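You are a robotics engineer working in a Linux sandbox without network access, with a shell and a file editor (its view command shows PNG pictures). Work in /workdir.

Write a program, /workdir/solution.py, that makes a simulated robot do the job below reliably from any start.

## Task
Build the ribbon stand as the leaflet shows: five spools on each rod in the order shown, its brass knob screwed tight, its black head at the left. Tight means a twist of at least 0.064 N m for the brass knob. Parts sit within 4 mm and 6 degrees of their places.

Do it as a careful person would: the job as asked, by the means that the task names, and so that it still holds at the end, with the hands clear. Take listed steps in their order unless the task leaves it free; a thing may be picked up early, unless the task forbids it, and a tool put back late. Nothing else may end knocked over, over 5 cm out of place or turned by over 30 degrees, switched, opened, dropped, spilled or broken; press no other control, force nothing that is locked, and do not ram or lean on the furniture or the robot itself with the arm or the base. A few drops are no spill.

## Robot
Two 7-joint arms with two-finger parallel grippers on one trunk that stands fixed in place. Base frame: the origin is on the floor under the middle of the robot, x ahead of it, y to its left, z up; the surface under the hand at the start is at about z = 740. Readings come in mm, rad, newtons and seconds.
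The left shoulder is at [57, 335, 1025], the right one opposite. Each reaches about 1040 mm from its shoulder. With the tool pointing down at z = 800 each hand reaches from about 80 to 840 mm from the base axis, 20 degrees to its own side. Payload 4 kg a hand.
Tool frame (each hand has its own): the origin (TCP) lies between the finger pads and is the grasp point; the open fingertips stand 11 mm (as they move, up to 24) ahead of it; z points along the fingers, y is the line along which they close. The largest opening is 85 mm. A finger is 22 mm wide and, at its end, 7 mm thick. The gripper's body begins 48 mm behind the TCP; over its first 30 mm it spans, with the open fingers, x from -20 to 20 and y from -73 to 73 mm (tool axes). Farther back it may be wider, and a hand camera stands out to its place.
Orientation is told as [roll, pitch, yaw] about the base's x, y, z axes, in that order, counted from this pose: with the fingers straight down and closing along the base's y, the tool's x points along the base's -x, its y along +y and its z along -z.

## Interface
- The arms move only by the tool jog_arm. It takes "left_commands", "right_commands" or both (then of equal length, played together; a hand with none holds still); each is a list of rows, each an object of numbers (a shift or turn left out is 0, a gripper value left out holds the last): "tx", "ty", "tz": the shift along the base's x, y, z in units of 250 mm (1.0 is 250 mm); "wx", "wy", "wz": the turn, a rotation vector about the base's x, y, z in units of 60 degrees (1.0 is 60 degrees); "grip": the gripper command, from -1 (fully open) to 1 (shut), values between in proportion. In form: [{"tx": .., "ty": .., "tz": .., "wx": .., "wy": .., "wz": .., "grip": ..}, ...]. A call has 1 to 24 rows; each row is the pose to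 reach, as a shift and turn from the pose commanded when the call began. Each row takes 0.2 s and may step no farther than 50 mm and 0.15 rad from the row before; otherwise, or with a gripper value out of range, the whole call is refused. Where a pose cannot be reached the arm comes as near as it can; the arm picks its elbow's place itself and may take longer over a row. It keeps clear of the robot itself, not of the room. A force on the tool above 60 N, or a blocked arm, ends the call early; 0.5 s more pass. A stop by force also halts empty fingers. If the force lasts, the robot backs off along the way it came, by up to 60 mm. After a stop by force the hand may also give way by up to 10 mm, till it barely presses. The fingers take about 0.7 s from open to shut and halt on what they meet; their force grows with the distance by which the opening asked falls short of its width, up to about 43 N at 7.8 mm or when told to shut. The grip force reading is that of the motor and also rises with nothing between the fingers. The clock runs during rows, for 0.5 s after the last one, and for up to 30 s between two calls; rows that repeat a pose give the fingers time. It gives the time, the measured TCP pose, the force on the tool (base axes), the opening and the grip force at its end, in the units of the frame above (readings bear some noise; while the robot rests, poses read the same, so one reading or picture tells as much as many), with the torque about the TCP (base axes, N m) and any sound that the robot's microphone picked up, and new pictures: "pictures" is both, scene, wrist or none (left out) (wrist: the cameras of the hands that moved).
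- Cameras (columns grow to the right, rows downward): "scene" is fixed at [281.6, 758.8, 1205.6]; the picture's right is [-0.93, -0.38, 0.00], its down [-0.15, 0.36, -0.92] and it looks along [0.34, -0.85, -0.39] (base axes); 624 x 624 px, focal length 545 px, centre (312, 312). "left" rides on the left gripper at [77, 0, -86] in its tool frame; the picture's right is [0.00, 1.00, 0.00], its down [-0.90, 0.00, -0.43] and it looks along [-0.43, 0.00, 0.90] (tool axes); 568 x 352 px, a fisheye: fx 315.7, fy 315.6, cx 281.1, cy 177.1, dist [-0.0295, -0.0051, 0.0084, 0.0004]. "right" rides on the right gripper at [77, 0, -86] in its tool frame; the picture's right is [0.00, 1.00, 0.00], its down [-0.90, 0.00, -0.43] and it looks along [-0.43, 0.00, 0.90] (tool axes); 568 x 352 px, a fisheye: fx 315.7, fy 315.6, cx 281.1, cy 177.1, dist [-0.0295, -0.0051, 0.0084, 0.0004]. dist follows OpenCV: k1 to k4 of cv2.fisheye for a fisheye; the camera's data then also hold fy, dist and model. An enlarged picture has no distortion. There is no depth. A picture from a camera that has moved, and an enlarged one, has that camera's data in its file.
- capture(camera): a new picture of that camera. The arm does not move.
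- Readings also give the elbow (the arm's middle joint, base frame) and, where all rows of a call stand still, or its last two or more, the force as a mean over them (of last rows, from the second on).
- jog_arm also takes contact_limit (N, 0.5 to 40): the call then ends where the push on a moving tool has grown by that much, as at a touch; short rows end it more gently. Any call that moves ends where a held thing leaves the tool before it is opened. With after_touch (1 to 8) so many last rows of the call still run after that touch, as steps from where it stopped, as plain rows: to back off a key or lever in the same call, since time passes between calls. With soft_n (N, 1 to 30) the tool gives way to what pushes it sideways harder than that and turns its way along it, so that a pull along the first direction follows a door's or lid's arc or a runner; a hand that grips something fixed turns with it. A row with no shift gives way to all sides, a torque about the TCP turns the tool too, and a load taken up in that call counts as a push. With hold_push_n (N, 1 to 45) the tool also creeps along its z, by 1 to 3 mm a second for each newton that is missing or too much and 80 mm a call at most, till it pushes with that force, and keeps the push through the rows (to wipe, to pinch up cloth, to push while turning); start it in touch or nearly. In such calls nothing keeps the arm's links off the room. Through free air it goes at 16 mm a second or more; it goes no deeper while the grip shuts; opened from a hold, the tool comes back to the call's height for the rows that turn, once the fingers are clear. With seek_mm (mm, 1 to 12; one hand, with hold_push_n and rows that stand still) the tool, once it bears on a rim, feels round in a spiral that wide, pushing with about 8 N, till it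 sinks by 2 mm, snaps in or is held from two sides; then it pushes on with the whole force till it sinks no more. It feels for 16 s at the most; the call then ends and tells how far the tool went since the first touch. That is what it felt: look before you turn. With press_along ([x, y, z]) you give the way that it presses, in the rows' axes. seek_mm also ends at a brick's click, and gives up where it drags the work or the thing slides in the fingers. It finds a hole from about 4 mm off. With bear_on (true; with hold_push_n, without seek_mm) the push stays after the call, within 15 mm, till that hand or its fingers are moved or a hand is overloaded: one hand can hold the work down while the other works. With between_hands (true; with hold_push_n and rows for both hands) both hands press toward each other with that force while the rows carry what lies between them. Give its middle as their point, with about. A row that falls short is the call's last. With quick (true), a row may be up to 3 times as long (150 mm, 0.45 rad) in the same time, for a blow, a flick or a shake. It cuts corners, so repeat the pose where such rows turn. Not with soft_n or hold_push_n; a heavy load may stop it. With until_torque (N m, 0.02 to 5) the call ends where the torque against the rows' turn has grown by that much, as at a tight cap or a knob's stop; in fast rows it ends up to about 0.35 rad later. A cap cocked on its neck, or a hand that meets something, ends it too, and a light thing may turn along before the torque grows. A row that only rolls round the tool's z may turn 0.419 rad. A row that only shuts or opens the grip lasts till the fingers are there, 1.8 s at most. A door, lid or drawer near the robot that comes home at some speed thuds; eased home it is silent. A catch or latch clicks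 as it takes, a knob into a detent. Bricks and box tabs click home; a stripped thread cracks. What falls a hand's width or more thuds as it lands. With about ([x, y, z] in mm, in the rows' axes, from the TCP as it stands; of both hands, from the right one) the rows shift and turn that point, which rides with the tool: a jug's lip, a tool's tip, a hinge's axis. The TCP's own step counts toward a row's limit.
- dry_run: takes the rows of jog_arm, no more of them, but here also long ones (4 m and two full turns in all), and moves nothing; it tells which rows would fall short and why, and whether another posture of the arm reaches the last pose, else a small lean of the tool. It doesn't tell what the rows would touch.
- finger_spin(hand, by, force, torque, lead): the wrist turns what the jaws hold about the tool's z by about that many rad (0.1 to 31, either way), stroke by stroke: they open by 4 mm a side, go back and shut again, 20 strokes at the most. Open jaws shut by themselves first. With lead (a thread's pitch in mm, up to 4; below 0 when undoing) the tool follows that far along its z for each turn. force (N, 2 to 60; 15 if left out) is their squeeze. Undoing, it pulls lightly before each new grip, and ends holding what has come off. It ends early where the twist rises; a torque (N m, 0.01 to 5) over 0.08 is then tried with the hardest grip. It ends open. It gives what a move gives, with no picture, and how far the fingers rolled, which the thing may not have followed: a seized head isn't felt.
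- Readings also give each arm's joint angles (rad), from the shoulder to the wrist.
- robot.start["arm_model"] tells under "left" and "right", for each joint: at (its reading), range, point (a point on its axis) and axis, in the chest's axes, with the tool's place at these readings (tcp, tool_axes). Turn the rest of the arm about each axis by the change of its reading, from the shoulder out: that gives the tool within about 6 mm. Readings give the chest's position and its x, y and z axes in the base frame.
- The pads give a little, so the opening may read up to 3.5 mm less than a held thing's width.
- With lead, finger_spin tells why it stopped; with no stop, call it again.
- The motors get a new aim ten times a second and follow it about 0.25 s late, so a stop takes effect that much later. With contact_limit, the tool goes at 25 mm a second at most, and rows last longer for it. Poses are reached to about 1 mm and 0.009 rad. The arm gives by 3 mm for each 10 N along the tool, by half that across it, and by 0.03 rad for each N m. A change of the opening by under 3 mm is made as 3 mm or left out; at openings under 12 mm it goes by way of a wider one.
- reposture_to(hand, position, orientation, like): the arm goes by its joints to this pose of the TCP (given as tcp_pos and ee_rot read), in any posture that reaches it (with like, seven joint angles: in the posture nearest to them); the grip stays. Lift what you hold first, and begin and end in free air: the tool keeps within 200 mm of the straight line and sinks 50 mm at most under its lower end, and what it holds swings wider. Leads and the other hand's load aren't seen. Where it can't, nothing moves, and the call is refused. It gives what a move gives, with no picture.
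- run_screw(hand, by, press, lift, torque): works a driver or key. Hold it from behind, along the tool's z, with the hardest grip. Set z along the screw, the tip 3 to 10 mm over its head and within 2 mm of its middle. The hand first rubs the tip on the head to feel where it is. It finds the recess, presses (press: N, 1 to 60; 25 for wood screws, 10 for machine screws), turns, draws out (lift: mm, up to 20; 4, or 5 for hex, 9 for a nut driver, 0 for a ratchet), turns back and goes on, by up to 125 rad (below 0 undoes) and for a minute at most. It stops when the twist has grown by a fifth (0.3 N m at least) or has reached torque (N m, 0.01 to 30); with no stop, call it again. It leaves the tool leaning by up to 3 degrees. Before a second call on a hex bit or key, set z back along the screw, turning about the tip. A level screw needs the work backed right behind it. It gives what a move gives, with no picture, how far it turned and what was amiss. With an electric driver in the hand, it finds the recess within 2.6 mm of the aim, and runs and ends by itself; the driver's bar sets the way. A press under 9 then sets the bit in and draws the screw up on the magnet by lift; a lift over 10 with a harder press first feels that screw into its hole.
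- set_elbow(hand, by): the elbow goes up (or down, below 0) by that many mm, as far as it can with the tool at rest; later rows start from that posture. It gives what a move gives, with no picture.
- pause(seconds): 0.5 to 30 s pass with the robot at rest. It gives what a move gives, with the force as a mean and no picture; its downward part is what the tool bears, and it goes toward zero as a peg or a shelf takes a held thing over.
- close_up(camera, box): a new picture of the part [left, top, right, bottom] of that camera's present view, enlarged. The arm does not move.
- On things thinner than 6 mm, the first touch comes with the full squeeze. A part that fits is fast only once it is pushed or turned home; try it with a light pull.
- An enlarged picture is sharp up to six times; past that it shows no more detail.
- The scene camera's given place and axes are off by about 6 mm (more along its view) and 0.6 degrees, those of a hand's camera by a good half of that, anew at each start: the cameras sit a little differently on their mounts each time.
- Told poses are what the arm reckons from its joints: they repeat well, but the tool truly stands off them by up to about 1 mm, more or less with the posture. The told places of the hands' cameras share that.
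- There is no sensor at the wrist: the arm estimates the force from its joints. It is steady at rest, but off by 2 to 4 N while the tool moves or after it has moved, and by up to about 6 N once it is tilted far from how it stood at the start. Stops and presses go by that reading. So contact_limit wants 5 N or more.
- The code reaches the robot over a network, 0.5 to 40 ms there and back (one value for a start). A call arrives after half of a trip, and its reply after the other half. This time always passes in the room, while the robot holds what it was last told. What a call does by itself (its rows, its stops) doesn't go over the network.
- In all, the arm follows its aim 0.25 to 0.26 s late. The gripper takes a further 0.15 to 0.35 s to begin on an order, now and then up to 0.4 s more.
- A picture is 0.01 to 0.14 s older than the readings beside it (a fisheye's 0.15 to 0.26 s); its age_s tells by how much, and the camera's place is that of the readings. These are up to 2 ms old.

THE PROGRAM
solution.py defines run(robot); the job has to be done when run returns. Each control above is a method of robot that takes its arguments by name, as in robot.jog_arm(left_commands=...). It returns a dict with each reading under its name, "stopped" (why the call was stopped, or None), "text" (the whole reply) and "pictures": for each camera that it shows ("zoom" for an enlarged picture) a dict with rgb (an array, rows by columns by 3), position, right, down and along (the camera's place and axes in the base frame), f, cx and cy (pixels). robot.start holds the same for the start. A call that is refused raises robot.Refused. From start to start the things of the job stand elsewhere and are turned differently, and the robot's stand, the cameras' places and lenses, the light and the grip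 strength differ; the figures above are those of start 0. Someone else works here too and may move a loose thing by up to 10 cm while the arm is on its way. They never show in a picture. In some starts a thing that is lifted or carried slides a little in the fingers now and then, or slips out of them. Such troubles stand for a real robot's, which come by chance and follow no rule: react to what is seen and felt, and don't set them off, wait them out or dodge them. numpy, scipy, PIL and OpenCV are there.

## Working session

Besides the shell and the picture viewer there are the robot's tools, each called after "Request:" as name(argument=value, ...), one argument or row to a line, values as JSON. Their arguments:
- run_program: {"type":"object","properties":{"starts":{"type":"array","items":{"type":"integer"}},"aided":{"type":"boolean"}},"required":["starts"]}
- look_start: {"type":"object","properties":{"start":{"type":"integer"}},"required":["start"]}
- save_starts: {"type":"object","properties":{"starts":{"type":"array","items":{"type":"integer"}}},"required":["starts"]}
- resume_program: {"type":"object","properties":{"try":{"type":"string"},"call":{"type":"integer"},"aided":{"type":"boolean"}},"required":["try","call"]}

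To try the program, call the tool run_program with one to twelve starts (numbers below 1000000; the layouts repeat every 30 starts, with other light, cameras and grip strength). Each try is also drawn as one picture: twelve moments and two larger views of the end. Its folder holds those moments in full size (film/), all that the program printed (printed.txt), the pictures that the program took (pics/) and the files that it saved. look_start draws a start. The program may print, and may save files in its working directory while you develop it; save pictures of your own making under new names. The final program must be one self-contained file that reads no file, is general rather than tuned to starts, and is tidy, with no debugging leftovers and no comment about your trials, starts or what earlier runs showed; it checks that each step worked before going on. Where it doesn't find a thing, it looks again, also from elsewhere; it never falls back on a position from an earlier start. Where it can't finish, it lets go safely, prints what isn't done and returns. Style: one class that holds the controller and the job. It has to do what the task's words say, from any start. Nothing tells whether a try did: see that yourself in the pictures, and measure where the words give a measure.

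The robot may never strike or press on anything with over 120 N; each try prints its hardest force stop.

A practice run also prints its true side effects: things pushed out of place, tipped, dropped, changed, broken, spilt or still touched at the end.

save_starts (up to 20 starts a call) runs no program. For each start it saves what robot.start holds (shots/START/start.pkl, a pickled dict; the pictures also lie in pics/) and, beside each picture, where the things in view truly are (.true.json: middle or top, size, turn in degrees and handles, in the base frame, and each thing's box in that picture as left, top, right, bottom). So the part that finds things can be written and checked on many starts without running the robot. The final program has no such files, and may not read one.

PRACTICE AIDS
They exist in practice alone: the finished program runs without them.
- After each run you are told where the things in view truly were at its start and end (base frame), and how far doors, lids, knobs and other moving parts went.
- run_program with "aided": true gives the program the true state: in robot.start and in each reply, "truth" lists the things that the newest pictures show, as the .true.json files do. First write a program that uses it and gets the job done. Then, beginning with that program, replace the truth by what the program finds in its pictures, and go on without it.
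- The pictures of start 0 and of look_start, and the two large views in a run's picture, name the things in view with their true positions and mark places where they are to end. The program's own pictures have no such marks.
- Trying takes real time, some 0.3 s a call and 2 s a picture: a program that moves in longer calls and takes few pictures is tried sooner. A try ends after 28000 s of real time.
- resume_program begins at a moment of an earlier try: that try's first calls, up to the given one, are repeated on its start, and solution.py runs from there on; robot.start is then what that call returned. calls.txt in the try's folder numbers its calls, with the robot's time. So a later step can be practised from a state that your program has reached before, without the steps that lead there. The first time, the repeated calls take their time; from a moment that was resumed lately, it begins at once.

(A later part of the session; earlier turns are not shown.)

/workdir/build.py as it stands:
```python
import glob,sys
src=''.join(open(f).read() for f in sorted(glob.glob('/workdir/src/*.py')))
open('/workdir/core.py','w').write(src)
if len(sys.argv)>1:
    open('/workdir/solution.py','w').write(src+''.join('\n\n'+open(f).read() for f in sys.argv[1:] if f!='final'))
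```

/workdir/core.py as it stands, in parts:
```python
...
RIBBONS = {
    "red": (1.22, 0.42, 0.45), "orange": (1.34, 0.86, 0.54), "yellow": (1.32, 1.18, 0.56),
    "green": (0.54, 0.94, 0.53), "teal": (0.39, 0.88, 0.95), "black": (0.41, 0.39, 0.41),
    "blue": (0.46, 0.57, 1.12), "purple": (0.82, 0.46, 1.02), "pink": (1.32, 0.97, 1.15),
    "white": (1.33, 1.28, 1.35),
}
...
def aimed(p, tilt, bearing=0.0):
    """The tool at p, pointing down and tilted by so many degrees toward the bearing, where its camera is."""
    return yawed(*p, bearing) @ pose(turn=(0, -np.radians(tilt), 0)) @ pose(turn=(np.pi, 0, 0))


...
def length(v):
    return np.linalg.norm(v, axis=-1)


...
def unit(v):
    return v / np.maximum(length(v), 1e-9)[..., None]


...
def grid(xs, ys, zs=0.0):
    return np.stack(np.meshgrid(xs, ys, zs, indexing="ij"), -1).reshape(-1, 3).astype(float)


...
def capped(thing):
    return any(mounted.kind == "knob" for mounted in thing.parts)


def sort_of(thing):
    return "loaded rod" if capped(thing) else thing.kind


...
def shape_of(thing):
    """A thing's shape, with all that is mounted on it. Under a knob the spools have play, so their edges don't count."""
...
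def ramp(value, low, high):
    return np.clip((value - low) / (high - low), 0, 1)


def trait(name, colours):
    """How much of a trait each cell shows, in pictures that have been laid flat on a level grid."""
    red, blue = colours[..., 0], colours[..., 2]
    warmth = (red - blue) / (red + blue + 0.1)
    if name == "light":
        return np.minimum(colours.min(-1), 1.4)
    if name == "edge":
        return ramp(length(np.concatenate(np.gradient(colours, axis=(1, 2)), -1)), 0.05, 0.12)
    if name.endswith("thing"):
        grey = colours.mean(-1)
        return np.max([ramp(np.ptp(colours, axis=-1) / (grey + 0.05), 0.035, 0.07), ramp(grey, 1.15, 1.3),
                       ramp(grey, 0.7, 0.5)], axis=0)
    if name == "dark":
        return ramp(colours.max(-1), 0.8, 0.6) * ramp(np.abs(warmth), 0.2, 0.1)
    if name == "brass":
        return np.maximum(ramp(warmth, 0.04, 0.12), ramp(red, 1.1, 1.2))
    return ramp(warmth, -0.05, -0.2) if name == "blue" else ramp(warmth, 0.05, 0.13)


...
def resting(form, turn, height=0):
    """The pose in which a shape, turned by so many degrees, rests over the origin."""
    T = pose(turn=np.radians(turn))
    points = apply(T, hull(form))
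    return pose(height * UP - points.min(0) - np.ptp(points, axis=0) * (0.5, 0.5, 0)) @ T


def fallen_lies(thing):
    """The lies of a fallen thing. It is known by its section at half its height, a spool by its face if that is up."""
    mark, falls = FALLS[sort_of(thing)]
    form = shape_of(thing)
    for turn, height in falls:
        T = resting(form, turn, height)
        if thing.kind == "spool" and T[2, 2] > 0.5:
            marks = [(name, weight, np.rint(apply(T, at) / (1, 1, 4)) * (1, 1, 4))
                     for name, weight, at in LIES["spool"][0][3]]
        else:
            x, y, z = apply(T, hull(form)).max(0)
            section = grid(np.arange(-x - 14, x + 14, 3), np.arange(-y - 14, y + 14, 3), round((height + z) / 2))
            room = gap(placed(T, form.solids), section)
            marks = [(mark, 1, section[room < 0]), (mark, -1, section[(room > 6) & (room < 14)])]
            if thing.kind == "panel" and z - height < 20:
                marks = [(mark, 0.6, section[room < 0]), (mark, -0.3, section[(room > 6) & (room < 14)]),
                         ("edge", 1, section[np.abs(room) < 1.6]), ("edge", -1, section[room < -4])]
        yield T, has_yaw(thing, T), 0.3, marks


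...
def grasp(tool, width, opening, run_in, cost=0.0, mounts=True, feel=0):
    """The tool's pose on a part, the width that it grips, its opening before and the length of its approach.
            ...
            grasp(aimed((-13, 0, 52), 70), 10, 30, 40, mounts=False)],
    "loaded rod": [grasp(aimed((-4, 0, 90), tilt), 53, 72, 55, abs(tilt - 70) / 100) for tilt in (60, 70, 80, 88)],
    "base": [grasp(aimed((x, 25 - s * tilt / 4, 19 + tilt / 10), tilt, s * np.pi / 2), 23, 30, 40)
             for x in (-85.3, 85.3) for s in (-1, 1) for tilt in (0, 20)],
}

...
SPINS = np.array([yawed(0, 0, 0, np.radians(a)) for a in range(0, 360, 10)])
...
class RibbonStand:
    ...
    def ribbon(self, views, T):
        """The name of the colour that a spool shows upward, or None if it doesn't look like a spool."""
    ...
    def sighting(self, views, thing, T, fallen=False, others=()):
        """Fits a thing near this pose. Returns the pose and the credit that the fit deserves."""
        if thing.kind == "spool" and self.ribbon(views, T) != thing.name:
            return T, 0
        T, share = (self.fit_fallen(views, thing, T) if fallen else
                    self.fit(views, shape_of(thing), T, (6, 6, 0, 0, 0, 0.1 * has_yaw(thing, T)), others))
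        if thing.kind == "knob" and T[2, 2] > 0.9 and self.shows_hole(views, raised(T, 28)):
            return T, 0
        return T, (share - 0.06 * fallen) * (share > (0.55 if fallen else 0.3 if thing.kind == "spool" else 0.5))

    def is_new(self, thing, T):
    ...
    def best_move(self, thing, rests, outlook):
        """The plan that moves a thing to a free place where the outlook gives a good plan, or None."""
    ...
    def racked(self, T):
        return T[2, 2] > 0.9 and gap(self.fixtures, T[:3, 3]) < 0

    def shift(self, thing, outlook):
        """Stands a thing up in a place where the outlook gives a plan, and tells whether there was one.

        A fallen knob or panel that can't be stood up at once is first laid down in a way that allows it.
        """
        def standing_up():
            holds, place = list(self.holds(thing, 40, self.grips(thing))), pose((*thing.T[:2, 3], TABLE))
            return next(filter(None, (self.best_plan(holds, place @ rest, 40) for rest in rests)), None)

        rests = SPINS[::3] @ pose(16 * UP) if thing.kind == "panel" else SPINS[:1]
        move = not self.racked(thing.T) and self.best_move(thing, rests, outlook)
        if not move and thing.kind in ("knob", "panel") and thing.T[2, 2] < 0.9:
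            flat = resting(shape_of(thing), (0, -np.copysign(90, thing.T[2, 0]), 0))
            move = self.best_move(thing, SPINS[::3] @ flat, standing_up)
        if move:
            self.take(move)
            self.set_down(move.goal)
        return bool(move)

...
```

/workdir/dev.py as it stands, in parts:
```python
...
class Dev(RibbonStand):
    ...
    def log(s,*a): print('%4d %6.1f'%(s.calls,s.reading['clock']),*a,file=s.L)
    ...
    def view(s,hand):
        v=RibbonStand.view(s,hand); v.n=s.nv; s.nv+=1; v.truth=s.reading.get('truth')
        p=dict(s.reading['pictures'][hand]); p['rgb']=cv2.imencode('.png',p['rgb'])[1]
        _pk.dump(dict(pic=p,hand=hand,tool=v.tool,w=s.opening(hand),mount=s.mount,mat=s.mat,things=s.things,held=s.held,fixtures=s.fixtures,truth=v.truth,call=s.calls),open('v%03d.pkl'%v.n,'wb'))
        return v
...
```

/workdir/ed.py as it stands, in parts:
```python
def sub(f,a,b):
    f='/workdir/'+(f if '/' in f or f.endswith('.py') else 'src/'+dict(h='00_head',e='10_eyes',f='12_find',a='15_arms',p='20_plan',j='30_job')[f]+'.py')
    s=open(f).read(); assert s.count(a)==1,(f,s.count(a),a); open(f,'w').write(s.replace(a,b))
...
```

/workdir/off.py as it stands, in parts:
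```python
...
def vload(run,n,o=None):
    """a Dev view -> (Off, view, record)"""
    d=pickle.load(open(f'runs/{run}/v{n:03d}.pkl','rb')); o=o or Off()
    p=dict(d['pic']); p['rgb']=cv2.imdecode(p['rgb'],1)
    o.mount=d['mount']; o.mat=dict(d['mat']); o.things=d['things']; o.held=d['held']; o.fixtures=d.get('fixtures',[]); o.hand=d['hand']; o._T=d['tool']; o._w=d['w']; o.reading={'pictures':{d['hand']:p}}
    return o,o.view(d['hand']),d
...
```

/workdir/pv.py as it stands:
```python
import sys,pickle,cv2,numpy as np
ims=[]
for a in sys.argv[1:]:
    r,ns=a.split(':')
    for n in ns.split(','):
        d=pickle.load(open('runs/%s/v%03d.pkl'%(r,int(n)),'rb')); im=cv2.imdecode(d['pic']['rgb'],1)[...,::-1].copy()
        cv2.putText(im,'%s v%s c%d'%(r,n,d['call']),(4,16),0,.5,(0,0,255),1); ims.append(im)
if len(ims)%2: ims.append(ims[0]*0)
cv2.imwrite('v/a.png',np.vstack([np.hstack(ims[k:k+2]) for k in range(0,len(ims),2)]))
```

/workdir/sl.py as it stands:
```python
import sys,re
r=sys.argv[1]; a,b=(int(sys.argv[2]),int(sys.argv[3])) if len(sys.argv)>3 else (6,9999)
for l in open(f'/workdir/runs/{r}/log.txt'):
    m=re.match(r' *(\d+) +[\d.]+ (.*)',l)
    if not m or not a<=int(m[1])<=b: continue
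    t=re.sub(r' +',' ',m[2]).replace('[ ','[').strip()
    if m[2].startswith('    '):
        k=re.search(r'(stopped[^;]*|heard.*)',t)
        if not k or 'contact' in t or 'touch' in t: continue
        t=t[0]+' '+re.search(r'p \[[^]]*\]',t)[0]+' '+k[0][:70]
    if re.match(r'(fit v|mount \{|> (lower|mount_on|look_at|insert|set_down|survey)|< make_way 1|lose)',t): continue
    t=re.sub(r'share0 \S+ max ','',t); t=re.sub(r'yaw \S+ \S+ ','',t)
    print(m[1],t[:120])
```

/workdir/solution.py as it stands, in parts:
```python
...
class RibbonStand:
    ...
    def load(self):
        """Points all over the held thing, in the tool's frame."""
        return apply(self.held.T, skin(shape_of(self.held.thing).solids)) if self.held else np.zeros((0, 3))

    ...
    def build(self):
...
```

View /workdir/v/a.png

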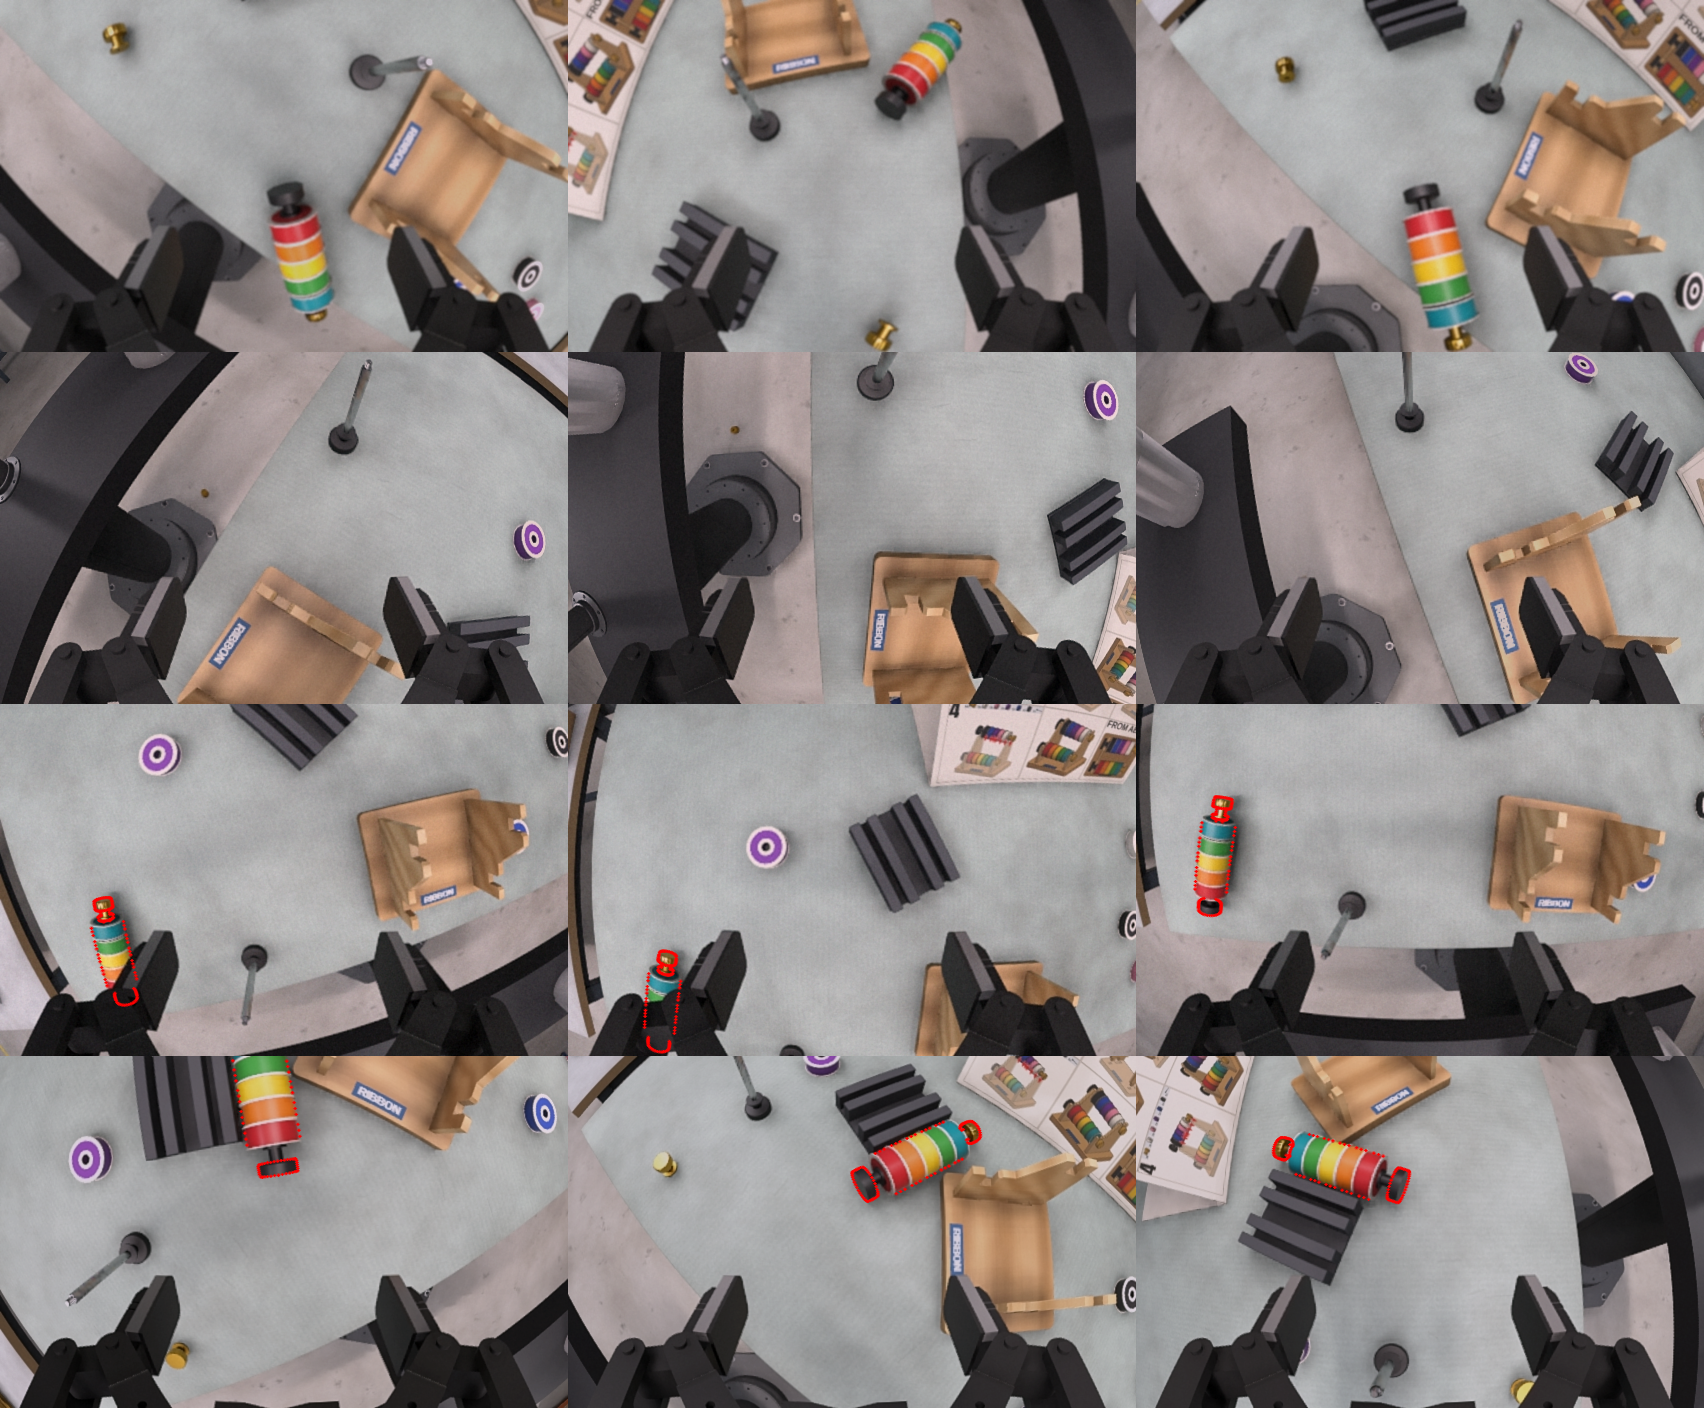

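```bash
cd /workdir && grep -l "pickle\|_pk.load" e*.py; grep -n "_pk.load" e*.py | head; cat ed.py; cat t27.sh; cat t27.py | head -30
cat > /tmp/e.py <<'E'
from ed import *
sub('h','''    if name.endswith("thing"):
        grey''','''    if name in RIBBONS:
        return ramp(length(unit(colours) - unit(np.array(RIBBONS[name]))), 0.2, 0.05) * trait("thing", colours)
    if name.endswith("thing"):
        grey''')
sub('h','''    """The lies of a fallen thing. It is known by its section at half its height, a spool by its face if that is up."""
''','''    """The lies of a fallen thing.

    It is known by its section at half its height, a rod also by its ribbons, and a spool by its face if that is up.
    """
''')
sub('h','''            if thing.kind == "panel" and z - height < 20:
''','''            marks += [(spool.name, 0.4, grid([-5, 0, 5], [-8, 0, 8], z - 2) + (T @ spool.T @ (0, 0, 11, 1))[:3] * (1, 1, 0))
                      for spool in spools_on(thing)]
            if thing.kind == "panel" and z - height < 20:
''')
sub('h','''def sort_of(thing):
''','''def spools_on(thing):
    return [mounted for mounted in thing.parts if mounted.kind == "spool"]


def sort_of(thing):
''')
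sub('f','''        if thing.kind == "spool" and self.ribbon(views, T) != thing.name:
            return T, 0
''','''        ribbons = [(thing.name, T)] if thing.kind == "spool" else [
            (spool.name, T @ spool.T) for spool in spools_on(thing) if T[2, 2] < 0.5]
        if 2 * sum(self.ribbon(views, at) == name for name, at in ribbons) < len(ribbons):
            return T, 0
''')
sub('f','''        return T, (share - 0.06 * fallen) * (share > (0.55 if fallen else 0.3 if thing.kind == "spool" else 0.5))
''','''        least = 0.4 if len(ribbons) > 1 else 0.55 if fallen else 0.3 if ribbons else 0.5
        return T, (share - 0.06 * fallen) * (share > least)
''')
sub('h','''abs(tilt - 70) / 100) for tilt in (60, 70, 80, 88)],
''','''abs(tilt - 70) / 100) for tilt in (60, 70, 80, 88)]
    + [grasp(aimed((-4, 0, z), 88), width, width + 14, 55, abs(z - 85) / 100, mounts=False)
       for z, width in ((6, 38), (40, 53), (128, 53), (164, 27.5))],
''')
sub('p','''        move = not self.racked(thing.T) and self.best_move(thing, rests, outlook)
        if not move and thing.kind in ("knob", "panel") and thing.T[2, 2] < 0.9:
            flat = resting(shape_of(thing), (0, -np.copysign(90, thing.T[2, 0]), 0))
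            move = self.best_move(thing, SPINS[::3] @ flat, standing_up)
''','''        flat = SPINS[::3] @ resting(shape_of(thing), (0, -np.copysign(90, thing.T[2, 0]), 0))
        fallen = thing.T[2, 2] < 0.9
        move = fallen and capped(thing) and self.best_move(thing, flat, outlook)
        if not move and not self.racked(thing.T):
            move = self.best_move(thing, rests, outlook)
        if not move and fallen and thing.kind in ("knob", "panel"):
            move = self.best_move(thing, flat, standing_up)
''')
sub('p','''        A fallen knob or panel that can't be stood up at once is first laid down in a way that allows it.
''','''        A fallen rod with its knob on stays level if that will do. A fallen knob or panel that can't be stood up
        at once is first laid down in a way that allows it.
''')
E
python3 /tmp/e.py 2>&1 || PYTHONPATH=. python3 /tmp/e.py
```

```text
e10.py
ev.py
def sub(f,a,b):
    f='/workdir/'+(f if '/' in f or f.endswith('.py') else 'src/'+dict(h='00_head',e='10_eyes',f='12_find',a='15_arms',p='20_plan',j='30_job')[f]+'.py')
    s=open(f).read(); assert s.count(a)==1,(f,s.count(a),a); open(f,'w').write(s.replace(a,b))
def between(f,a,b,new):
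    f='/workdir/'+(f if '/' in f or f.endswith('.py') else 'src/'+dict(h='00_head',e='10_eyes',f='12_find',a='15_arms',p='20_plan',j='30_job')[f]+'.py')
    s=open(f).read(); assert s.count(a)==1,(f,s.count(a),a); i=s.index(a); k=s.index(b,i+len(a)) if b else len(s); open(f,'w').write(s[:i]+new+s[k:])
export OMP_NUM_THREADS=1 OPENBLAS_NUM_THREADS=1; python3 build.py; (python3 t27.py $1 0 > /tmp/a0 2>&1 & sleep 1; python3 t27.py $1 1 > /tmp/a1 2>&1; wait); cat /tmp/a0 /tmp/a1 | cut -c1-200
from t26 import *
C=list(cases(sys.argv[1].split(',')))+[c for r in ('025','027','03') for c in cases2(sys.argv[1].split(','),r)]
if 'rod' in sys.argv[1]: C+=[('026_start13',[47,48,49],'front rod')]
IM=[]
for run,ns,name in C[int(sys.argv[2])::2]:
    o,V,th,tr=load(run,ns,name); t0=time.time(); S=[]; sg=o.sighting; th.guesses=th.guesses[-1:] if run[:3] not in ('025','026') else [pose((0,0,0))]
    def spy(*a,**k):
        r=sg(*a,**k)
        if r[1]>0 and o.has_room(th,r[0]): S.append(r[::-1])
        return r
    o.sighting=spy; o.detect(V); IM.append(draw(o,V[0],[(shape_of(th),th.T)] if th.T is not None else [],scale=1)); cv2.putText(IM[-1],run[2:]+':%d'%ns[0],(5,20),0,.6,(0,0,255),2); cv2.imwrite('v/d%s.png'%sys.argv[2],np.vstack([np.hstack((IM+[0*IM[0]]*2)[k:k+3]) for k in range(0,len(IM),3)]))
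    mid=dict(spool=11,knob=14,panel=53.5,rod=76)[th.kind]*UP
    print(run[2:],ns[0],name,tr,'=>',None if th.T is None else (np.round(apply(th.T,mid)).astype(int).tolist(),round(np.degrees(np.arccos(np.clip(th.T[2,2],-1,1))))),' '.join('%.2f%s'%(c,'*' if T is th.T else '' if th.T is not None and length(apply(T,mid)-apply(th.T,mid))<15 else '!') for c,T in sorted(S,key=lambda x:-x[0])[:4]),'t',round(time.time()-t0),flush=True)
Traceback (most recent call last):
  File "/tmp/e.py", line 41, in <module>
    sub('p','''        move = not self.racked(thing.T) and self.best_move(thing, rests, outlook)
    ~~~^^^^^^^^^^^^^^^^^^^^^^^^^^^^^^^^^^^^^^^^^^^^^^^^^^^^^^^^^^^^^^^^^^^^^^^^^^^^^^^^^^^^^^^^^
  File "/workdir/ed.py", line 3, in sub
    s=open(f).read(); assert s.count(a)==1,(f,s.count(a),a); open(f,'w').write(s.replace(a,b))
                             ^^^^^^^^^^^^^
AssertionError: ('/workdir/src/20_plan.py', 0, '        move = not self.racked(thing.T) and self.best_move(thing, rests, outlook)\n        if not move and thing.kind in ("knob", "panel") and thing.T[2, 2] < 0.9:\n            flat = resting(shape_of(thing), (0, -np.copysign(90, thing.T[2, 0]), 0))\n            move = self.best_move(thing, SPINS[::3] @ flat, standing_up)\n')Traceback (most recent call last):
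  File "/tmp/e.py", line 7, in <module>
    sub('h','''    """The lies of a fallen thing. It is known by its section at half its height, a spool by its face if that is up."""
    ~~~^^^^^^^^^^^^^^^^^^^^^^^^^^^^^^^^^^^^^^^^^^^^^^^^^^^^^^^^^^^^^^^^^^^^^^^^^^^^^^^^^^^^^^^^^^^^^^^^^^^^^^^^^^^^^^^^^^^^^^^^^^^^^^^
    ''','''    """The lies of a fallen thing.
    ^^^^^^^^^^^^^^^^^^^^^^^^^^^^^^^^^^^^^^^^^
    ...<2 lines>...
        """
        ^^^
    ''')
    ^^^^
  File "/workdir/ed.py", line 3, in sub
    s=open(f).read(); assert s.count(a)==1,(f,s.count(a),a); open(f,'w').write(s.replace(a,b))
                             ^^^^^^^^^^^^^
AssertionError: ('/workdir/src/00_head.py', 0, '    """The lies of a fallen thing. It is known by its section at half its height, a spool by its face if that is up."""\n')
```

```bash
cd /workdir && cat > /tmp/e.py <<'E'
from ed import *
d='''    if name in RIBBONS:
        return ramp(length(unit(colours) - unit(np.array(RIBBONS[name]))), 0.2, 0.05) * trait("thing", colours)
'''
sub('h',d+d,d)
sub('j','''        move = not self.racked(thing.T) and self.best_move(thing, rests, outlook)
        if not move and thing.kind in ("knob", "panel") and thing.T[2, 2] < 0.9:
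            flat = resting(shape_of(thing), (0, -np.copysign(90, thing.T[2, 0]), 0))
            move = self.best_move(thing, SPINS[::3] @ flat, standing_up)
''','''        flat = SPINS[::3] @ resting(shape_of(thing), (0, -np.copysign(90, thing.T[2, 0]), 0))
        fallen = thing.T[2, 2] < 0.9
        move = fallen and capped(thing) and self.best_move(thing, flat, outlook)
        if not move and not self.racked(thing.T):
            move = self.best_move(thing, rests, outlook)
        if not move and fallen and thing.kind in ("knob", "panel"):
            move = self.best_move(thing, flat, standing_up)
''')
sub('j','''        A fallen knob or panel that can't be stood up at once is first laid down in a way that allows it.
''','''        A fallen rod with its knob on stays level if that will do. A fallen knob or panel that can't be stood up
        at once is first laid down in a way that allows it.
''')
E
PYTHONPATH=. python3 /tmp/e.py; grep -c "if name in RIBBONS" src/00_head.py; bash t27.sh rod; cat e10.py | head -30
```

```text
1
7_start16 85 rear rod {(418, 98, 816): 0, (546, -61, 808): 90} => ([417, 98, 816], 0) 0.81* t 3
3_start36 65 front rod {(476, 30, 766): 90, (443, 132, 816): 0} => ([477, 31, 766], 90) 0.82* t 4
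3_start49 73 front rod {(691, 41, 766): 90, (632, 259, 816): 0} => ([692, 41, 766], 90) 0.81* t 4
3_start67 107 front rod {(377, 568, 975): 51, (418, 305, 816): 0, (377, 569, 975): 51, (378, 568, 974): 50} => None  t 3
3_start35 87 front rod {(458, 200, 816): 0, (654, 153, 765): 90} => ([654, 153, 766], 90) 0.76* t 4
3_start43 76 front rod {(442, -26, 765): 90, (634, 44, 816): 0} => ([442, -27, 766], 90) 0.77* t 4
3_start62 59 front rod {(513, 233, 765): 90, (458, 223, 816): 0} => ([512, 234, 766], 90) 0.82* 0.47! t 4
6_start13 47 front rod {(538, 187, 765): 90, (634, 44, 816): 0} => ([537, 188, 766], 90) 0.63* t 4
def both(b,goal,n,grip=None):
    rows={}
    for h,(p,yaw,tilt,y0,t0) in goal.items():
        p0,R=b.cmd[h]
        P=[(p0+(np.array(p)-p0)*k/n,aim(y0+(yaw-y0)*k/n,t0+(tilt-t0)*k/n)) for k in range(1,n+1)]
        P+=P[-1:]*1
        rows[h+'_commands']=b.rows(h,P,grip); b.cmd[h]=P[-1]
    r=b.take(b.r.jog_arm(**rows,pictures='wrist'))
    for h in goal: b.show(h)
    return r
def run(robot):
    b=Bot(robot); t0=time.time(); print('T0',t0)
    V=[(h,dict(robot.start['pictures'][h]),b.pose(h)) for h in('left','right')]
    y0={h:np.pi*np.sign(s*(b.last[h+'_joint angles'][6])) for h,s in(('left',-1),('right',1))}
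    S={'left':1,'right':-1}
    def add(r):
        for h in S: V.append((h,dict(r['pictures'][h]),b.pose(h)))
    add(both(b,{h:([560,220*S[h],1040],y0[h]/2,D(10),y0[h],0) for h in S},13))
    add(both(b,{h:([650,220*S[h],1040],0,D(25),y0[h]/2,D(10)) for h in S},13))
    add(both(b,{h:([420,220*S[h],1040],0,D(25),0,D(25)) for h in S},6))
    pickle.dump(dict(V=V,scene=robot.start['pictures']['scene']),open('survey.pkl','wb'))
    print('real',time.time()-t0)
```

```bash
cd /workdir && cat > res.py <<'E'
"""res.py RUN VIEW FROM TO: solution.py that goes on from the state saved with that view, with steps FROM..TO"""
import sys,pickle,base64,subprocess,re
run,n,a,b=sys.argv[1],*map(int,sys.argv[2:5])
d=pickle.load(open(f'runs/{run}/v{n:03d}.pkl','rb')); d0=pickle.load(open(f'runs/{run}/v008.pkl','rb'))
front=min(t.T[0,3] for t in d0['things'] if t.T is not None)
st=dict(things=d['things'],mount=d['mount'],mat=d['mat'],fixtures=d['fixtures'],hand=d['hand'],held=d['held'],front=front)
open('cfg_res.py','w').write(f'''
import base64 as _b
class Res(Dev):
    def look_round(s):
        vars(s).update(_pk.loads(_b.b64decode({base64.b64encode(pickle.dumps(st))!r}))); s.base=[t for t in s.things if t.kind=='base'][0]
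    def steps(s): return list(Dev.steps(s))[{a}:{b}]
def run(robot):
    s=Res(robot)
    try: s.build()
    except Exception as e:
        s.log(_tb.format_exc()); print('EXC',repr(e))
    s.log('END real',round(_tm.time()-s.t0)); print('calls',s.calls,'clock',s.reading['clock'])
''')
subprocess.run(['python3','build.py','dev.py','cfg_res.py']); print('resume at call',d['call'])
E
python3 res.py 033_start49 75 10 11; sed -n 255,265p runs/033_start49/calls.txt | cut -c1-120
```

```text
resume at call 261
255 654.6 s set_elbow
256 657.5 s jog_arm
257 658.6 s jog_arm
258 661.5 s jog_arm
259 664.5 s jog_arm
260 666.6 s set_elbow
261 668.1 s jog_arm
262 699.8 s jog_arm
263 702.8 s jog_arm
264 704.7 s set_elbow
265 705.9 s jog_arm
```

Request:
resume_program(
  try="033_start49",
  call=261,
  aided=true,
)

```text
start 49: the program ran to its end; ended at 791 s after 54 calls; force stops 0; side effects: none; picture: runs/034_start49/film.png
truly, at the start (base frame, mm): stand base middle [704.0, -108.0, 749.0], turned 177.0 degrees; side panel middle [751.0, 134.0, 815.0], turned -113.0 degrees; side panel middle [727.0, 79.0, 815.0], turned -113.0 degrees; spool rod middle [610.0, 77.0, 816.0], turned -80.0 degrees; red ribbon spool middle [880.0, -403.0, 751.0], turned 70.0 degrees; orange ribbon spool middle [786.0, -258.0, 751.0], turned 176.0 degrees; yellow ribbon spool middle [514.0, -396.0, 751.0], turned -92.0 degrees; green ribbon spool middle [654.0, -272.0, 751.0], turned -79.0 degrees; teal ribbon spool middle [509.0, -540.0, 751.0], turned -100.0 degrees; spool rod middle [632.0, 259.0, 816.0], turned 96.0 degrees; black ribbon spool middle [773.0, -342.0, 751.0], turned -72.0 degrees; blue ribbon spool middle [533.0, -290.0, 751.0], turned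 -14.0 degrees; purple ribbon spool middle [753.0, 247.0, 751.0], turned 92.0 degrees; pink ribbon spool middle [584.0, -451.0, 751.0], turned -180.0 degrees; white ribbon spool middle [703.0, -499.0, 751.0], turned -154.0 degrees; brass knob middle [486.0, 300.0, 754.0], turned 156.0 degrees
truly, at the end (base frame, mm): stand base middle [648.0, -129.0, 749.0], turned -128.0 degrees; side panel middle [689.0, -77.0, 810.0], turned -128.0 degrees; side panel middle [607.0, -182.0, 810.0], turned -128.0 degrees; spool rod middle [622.0, -97.0, 808.0], turned -38.0 degrees; red ribbon spool middle [645.0, -68.0, 807.0], turned 142.0 degrees; orange ribbon spool middle [631.0, -85.0, 807.0], turned 142.0 degrees; yellow ribbon spool middle [617.0, -103.0, 807.0], turned -38.0 degrees; green ribbon spool middle [603.0, -120.0, 807.0], turned 142.0 degrees; teal ribbon spool middle [590.0, -138.0, 807.0], turned 142.0 degrees; spool rod middle [632.0, 259.0, 816.0], turned 96.0 degrees; black ribbon spool middle [773.0, -342.0, 751.0], turned -72.0 degrees; blue ribbon spool middle [533.0, -290.0, 751.0], turned -14.0 degrees; purple ribbon spool middle [753.0, 247.0, 751.0], turned 92.0 degrees; pink ribbon spool middle [584.0, -451.0, 751.0], turned -180.0 degrees; white ribbon spool middle [703.0, -499.0, 751.0], turned -154.0 degrees; brass knob middle [486.0, 300.0, 754.0], turned 156.0 degrees
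26 the base isn't where it was
calls 54 clock 791.0
```

```bash
cd /workdir && python3 sl.py 034_start49 | cut -c1-150; python3 pv.py 034_start49:0,1,2,3,4,5,6,7
```

```text
7 detect [('front rod', [621, 67, 766], -0.0)]
7 > make_way front rod,base .
7 > take front rod left cost 1.29 tilt 88
10 confirm v3 front rod +6 0.79 [-1.4 0.6 0. ] TRUTH [-0.5 0.5 -0.4] tilt 90.0 90
16 refit v4 front rod nan 0.48 [0. 0. 0.] [0 0 0] TRUTH [-4.4 -0.8 22.2] tilt 90.0 108
19 < lower 0.8
21 confirm v5 front rod +6 0.86 [3.6 -1.8 0. ] TRUTH [1.1 -1.2 0.5] tilt 90.0 90
21 > take front rod left cost 0.21 tilt 70
22 confirm v6 front rod +6 0.72 [-0.9 -1.4 0. ] TRUTH [-0.5 -1.4 0.5] tilt 90.0 90
26 refit v7 front rod 0.5 0.81 [-0.5 -0. -0.1] [0 -1 -10] TRUTH [0.3 -0.6 1.3] tilt 90.1 90
26 confirm v7 base +2 0.27
26 SETBACK the base isn't where it was
28 refit v8 front rod 0.5 0.78 [-0.1 0.1 -0.5] [0 5 -5] TRUTH [-0.1 -0.6 1.4] tilt 89.6 89
31 < lower 1.9
33 confirm v9 front rod +6 0.68 [1. -1.8 0. ] TRUTH [-1. 0.6 0.5] tilt 90.0 90
39 detect [('base', [648, -130, 758], 1.0)]
39 > take front rod left cost 0.25 tilt 70
42 confirm v12 front rod +6 0.75 [2.1 -3.3 0. ] TRUTH [0.2 -1.1 0.5] tilt 90.0 90
46 refit v13 front rod 0.3 0.81 [-0.3 -0.1 -0. ] [0 3 5] TRUTH [-0.4 -1.1 0.2] tilt 89.8 90
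46 confirm v13 base +2 0.77 [0.3 0.3 0. ] TRUTH [0.4 -0.3 0. ] tilt 0.0 0
49 < lower 0.7
51 confirm v14 front rod +6 0.69 [-0.5 0.3 0. ] TRUTH [-0.1 -0.2 0.5] tilt 90.0 90
51 > release
54 END real 305
```

View /workdir/v/a.png

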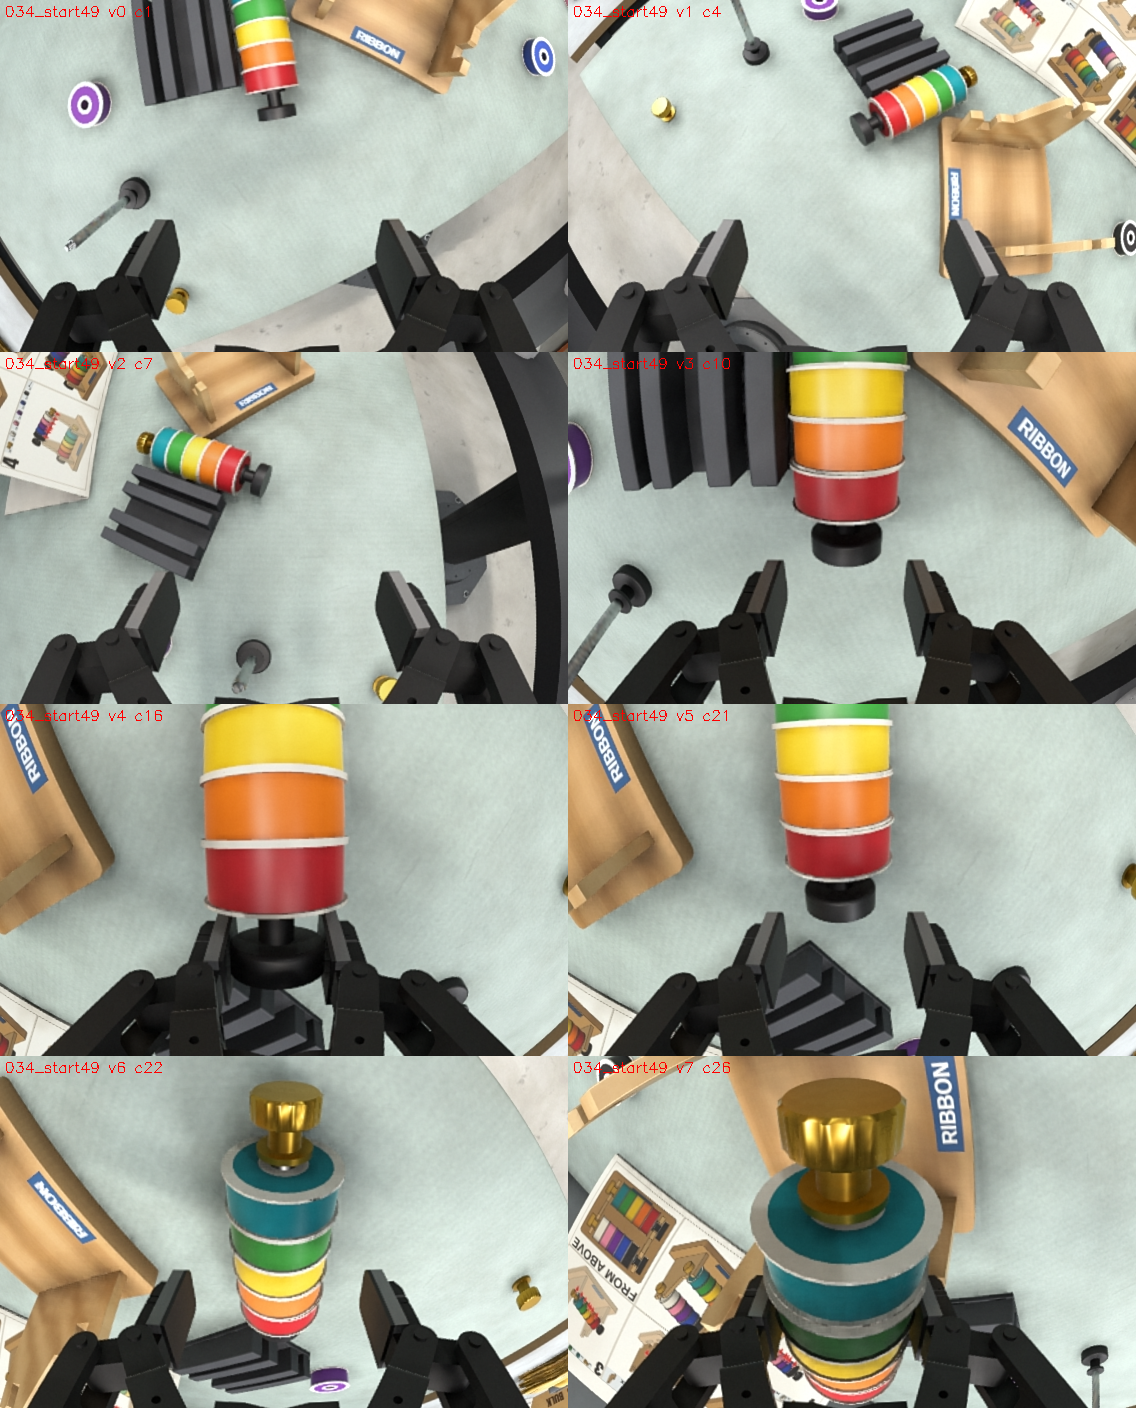

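```bash
cd /workdir && rm -rf src_v7 && cp -r src src_v7 && python3 build.py dev.py && cat bg/go.sh tw.sh
```

```text
#!/bin/bash
cd /workdir/bg; export NB=1 OMP_NUM_THREADS=1 OPENBLAS_NUM_THREADS=1
for n in $(seq 0 19); do D=0.33 ONLY=panel timeout 600 nice python3 twin.py $n/2; done > panel.txt 2>&1
#!/bin/bash
cd /workdir; python3 build.py; export NB=1 OMP_NUM_THREADS=1 OPENBLAS_NUM_THREADS=1
printf '%s\n' "$@" | xargs -P2 -n1 python3 twin.py | stdbuf -oL cut -c1-${W:-330}
```

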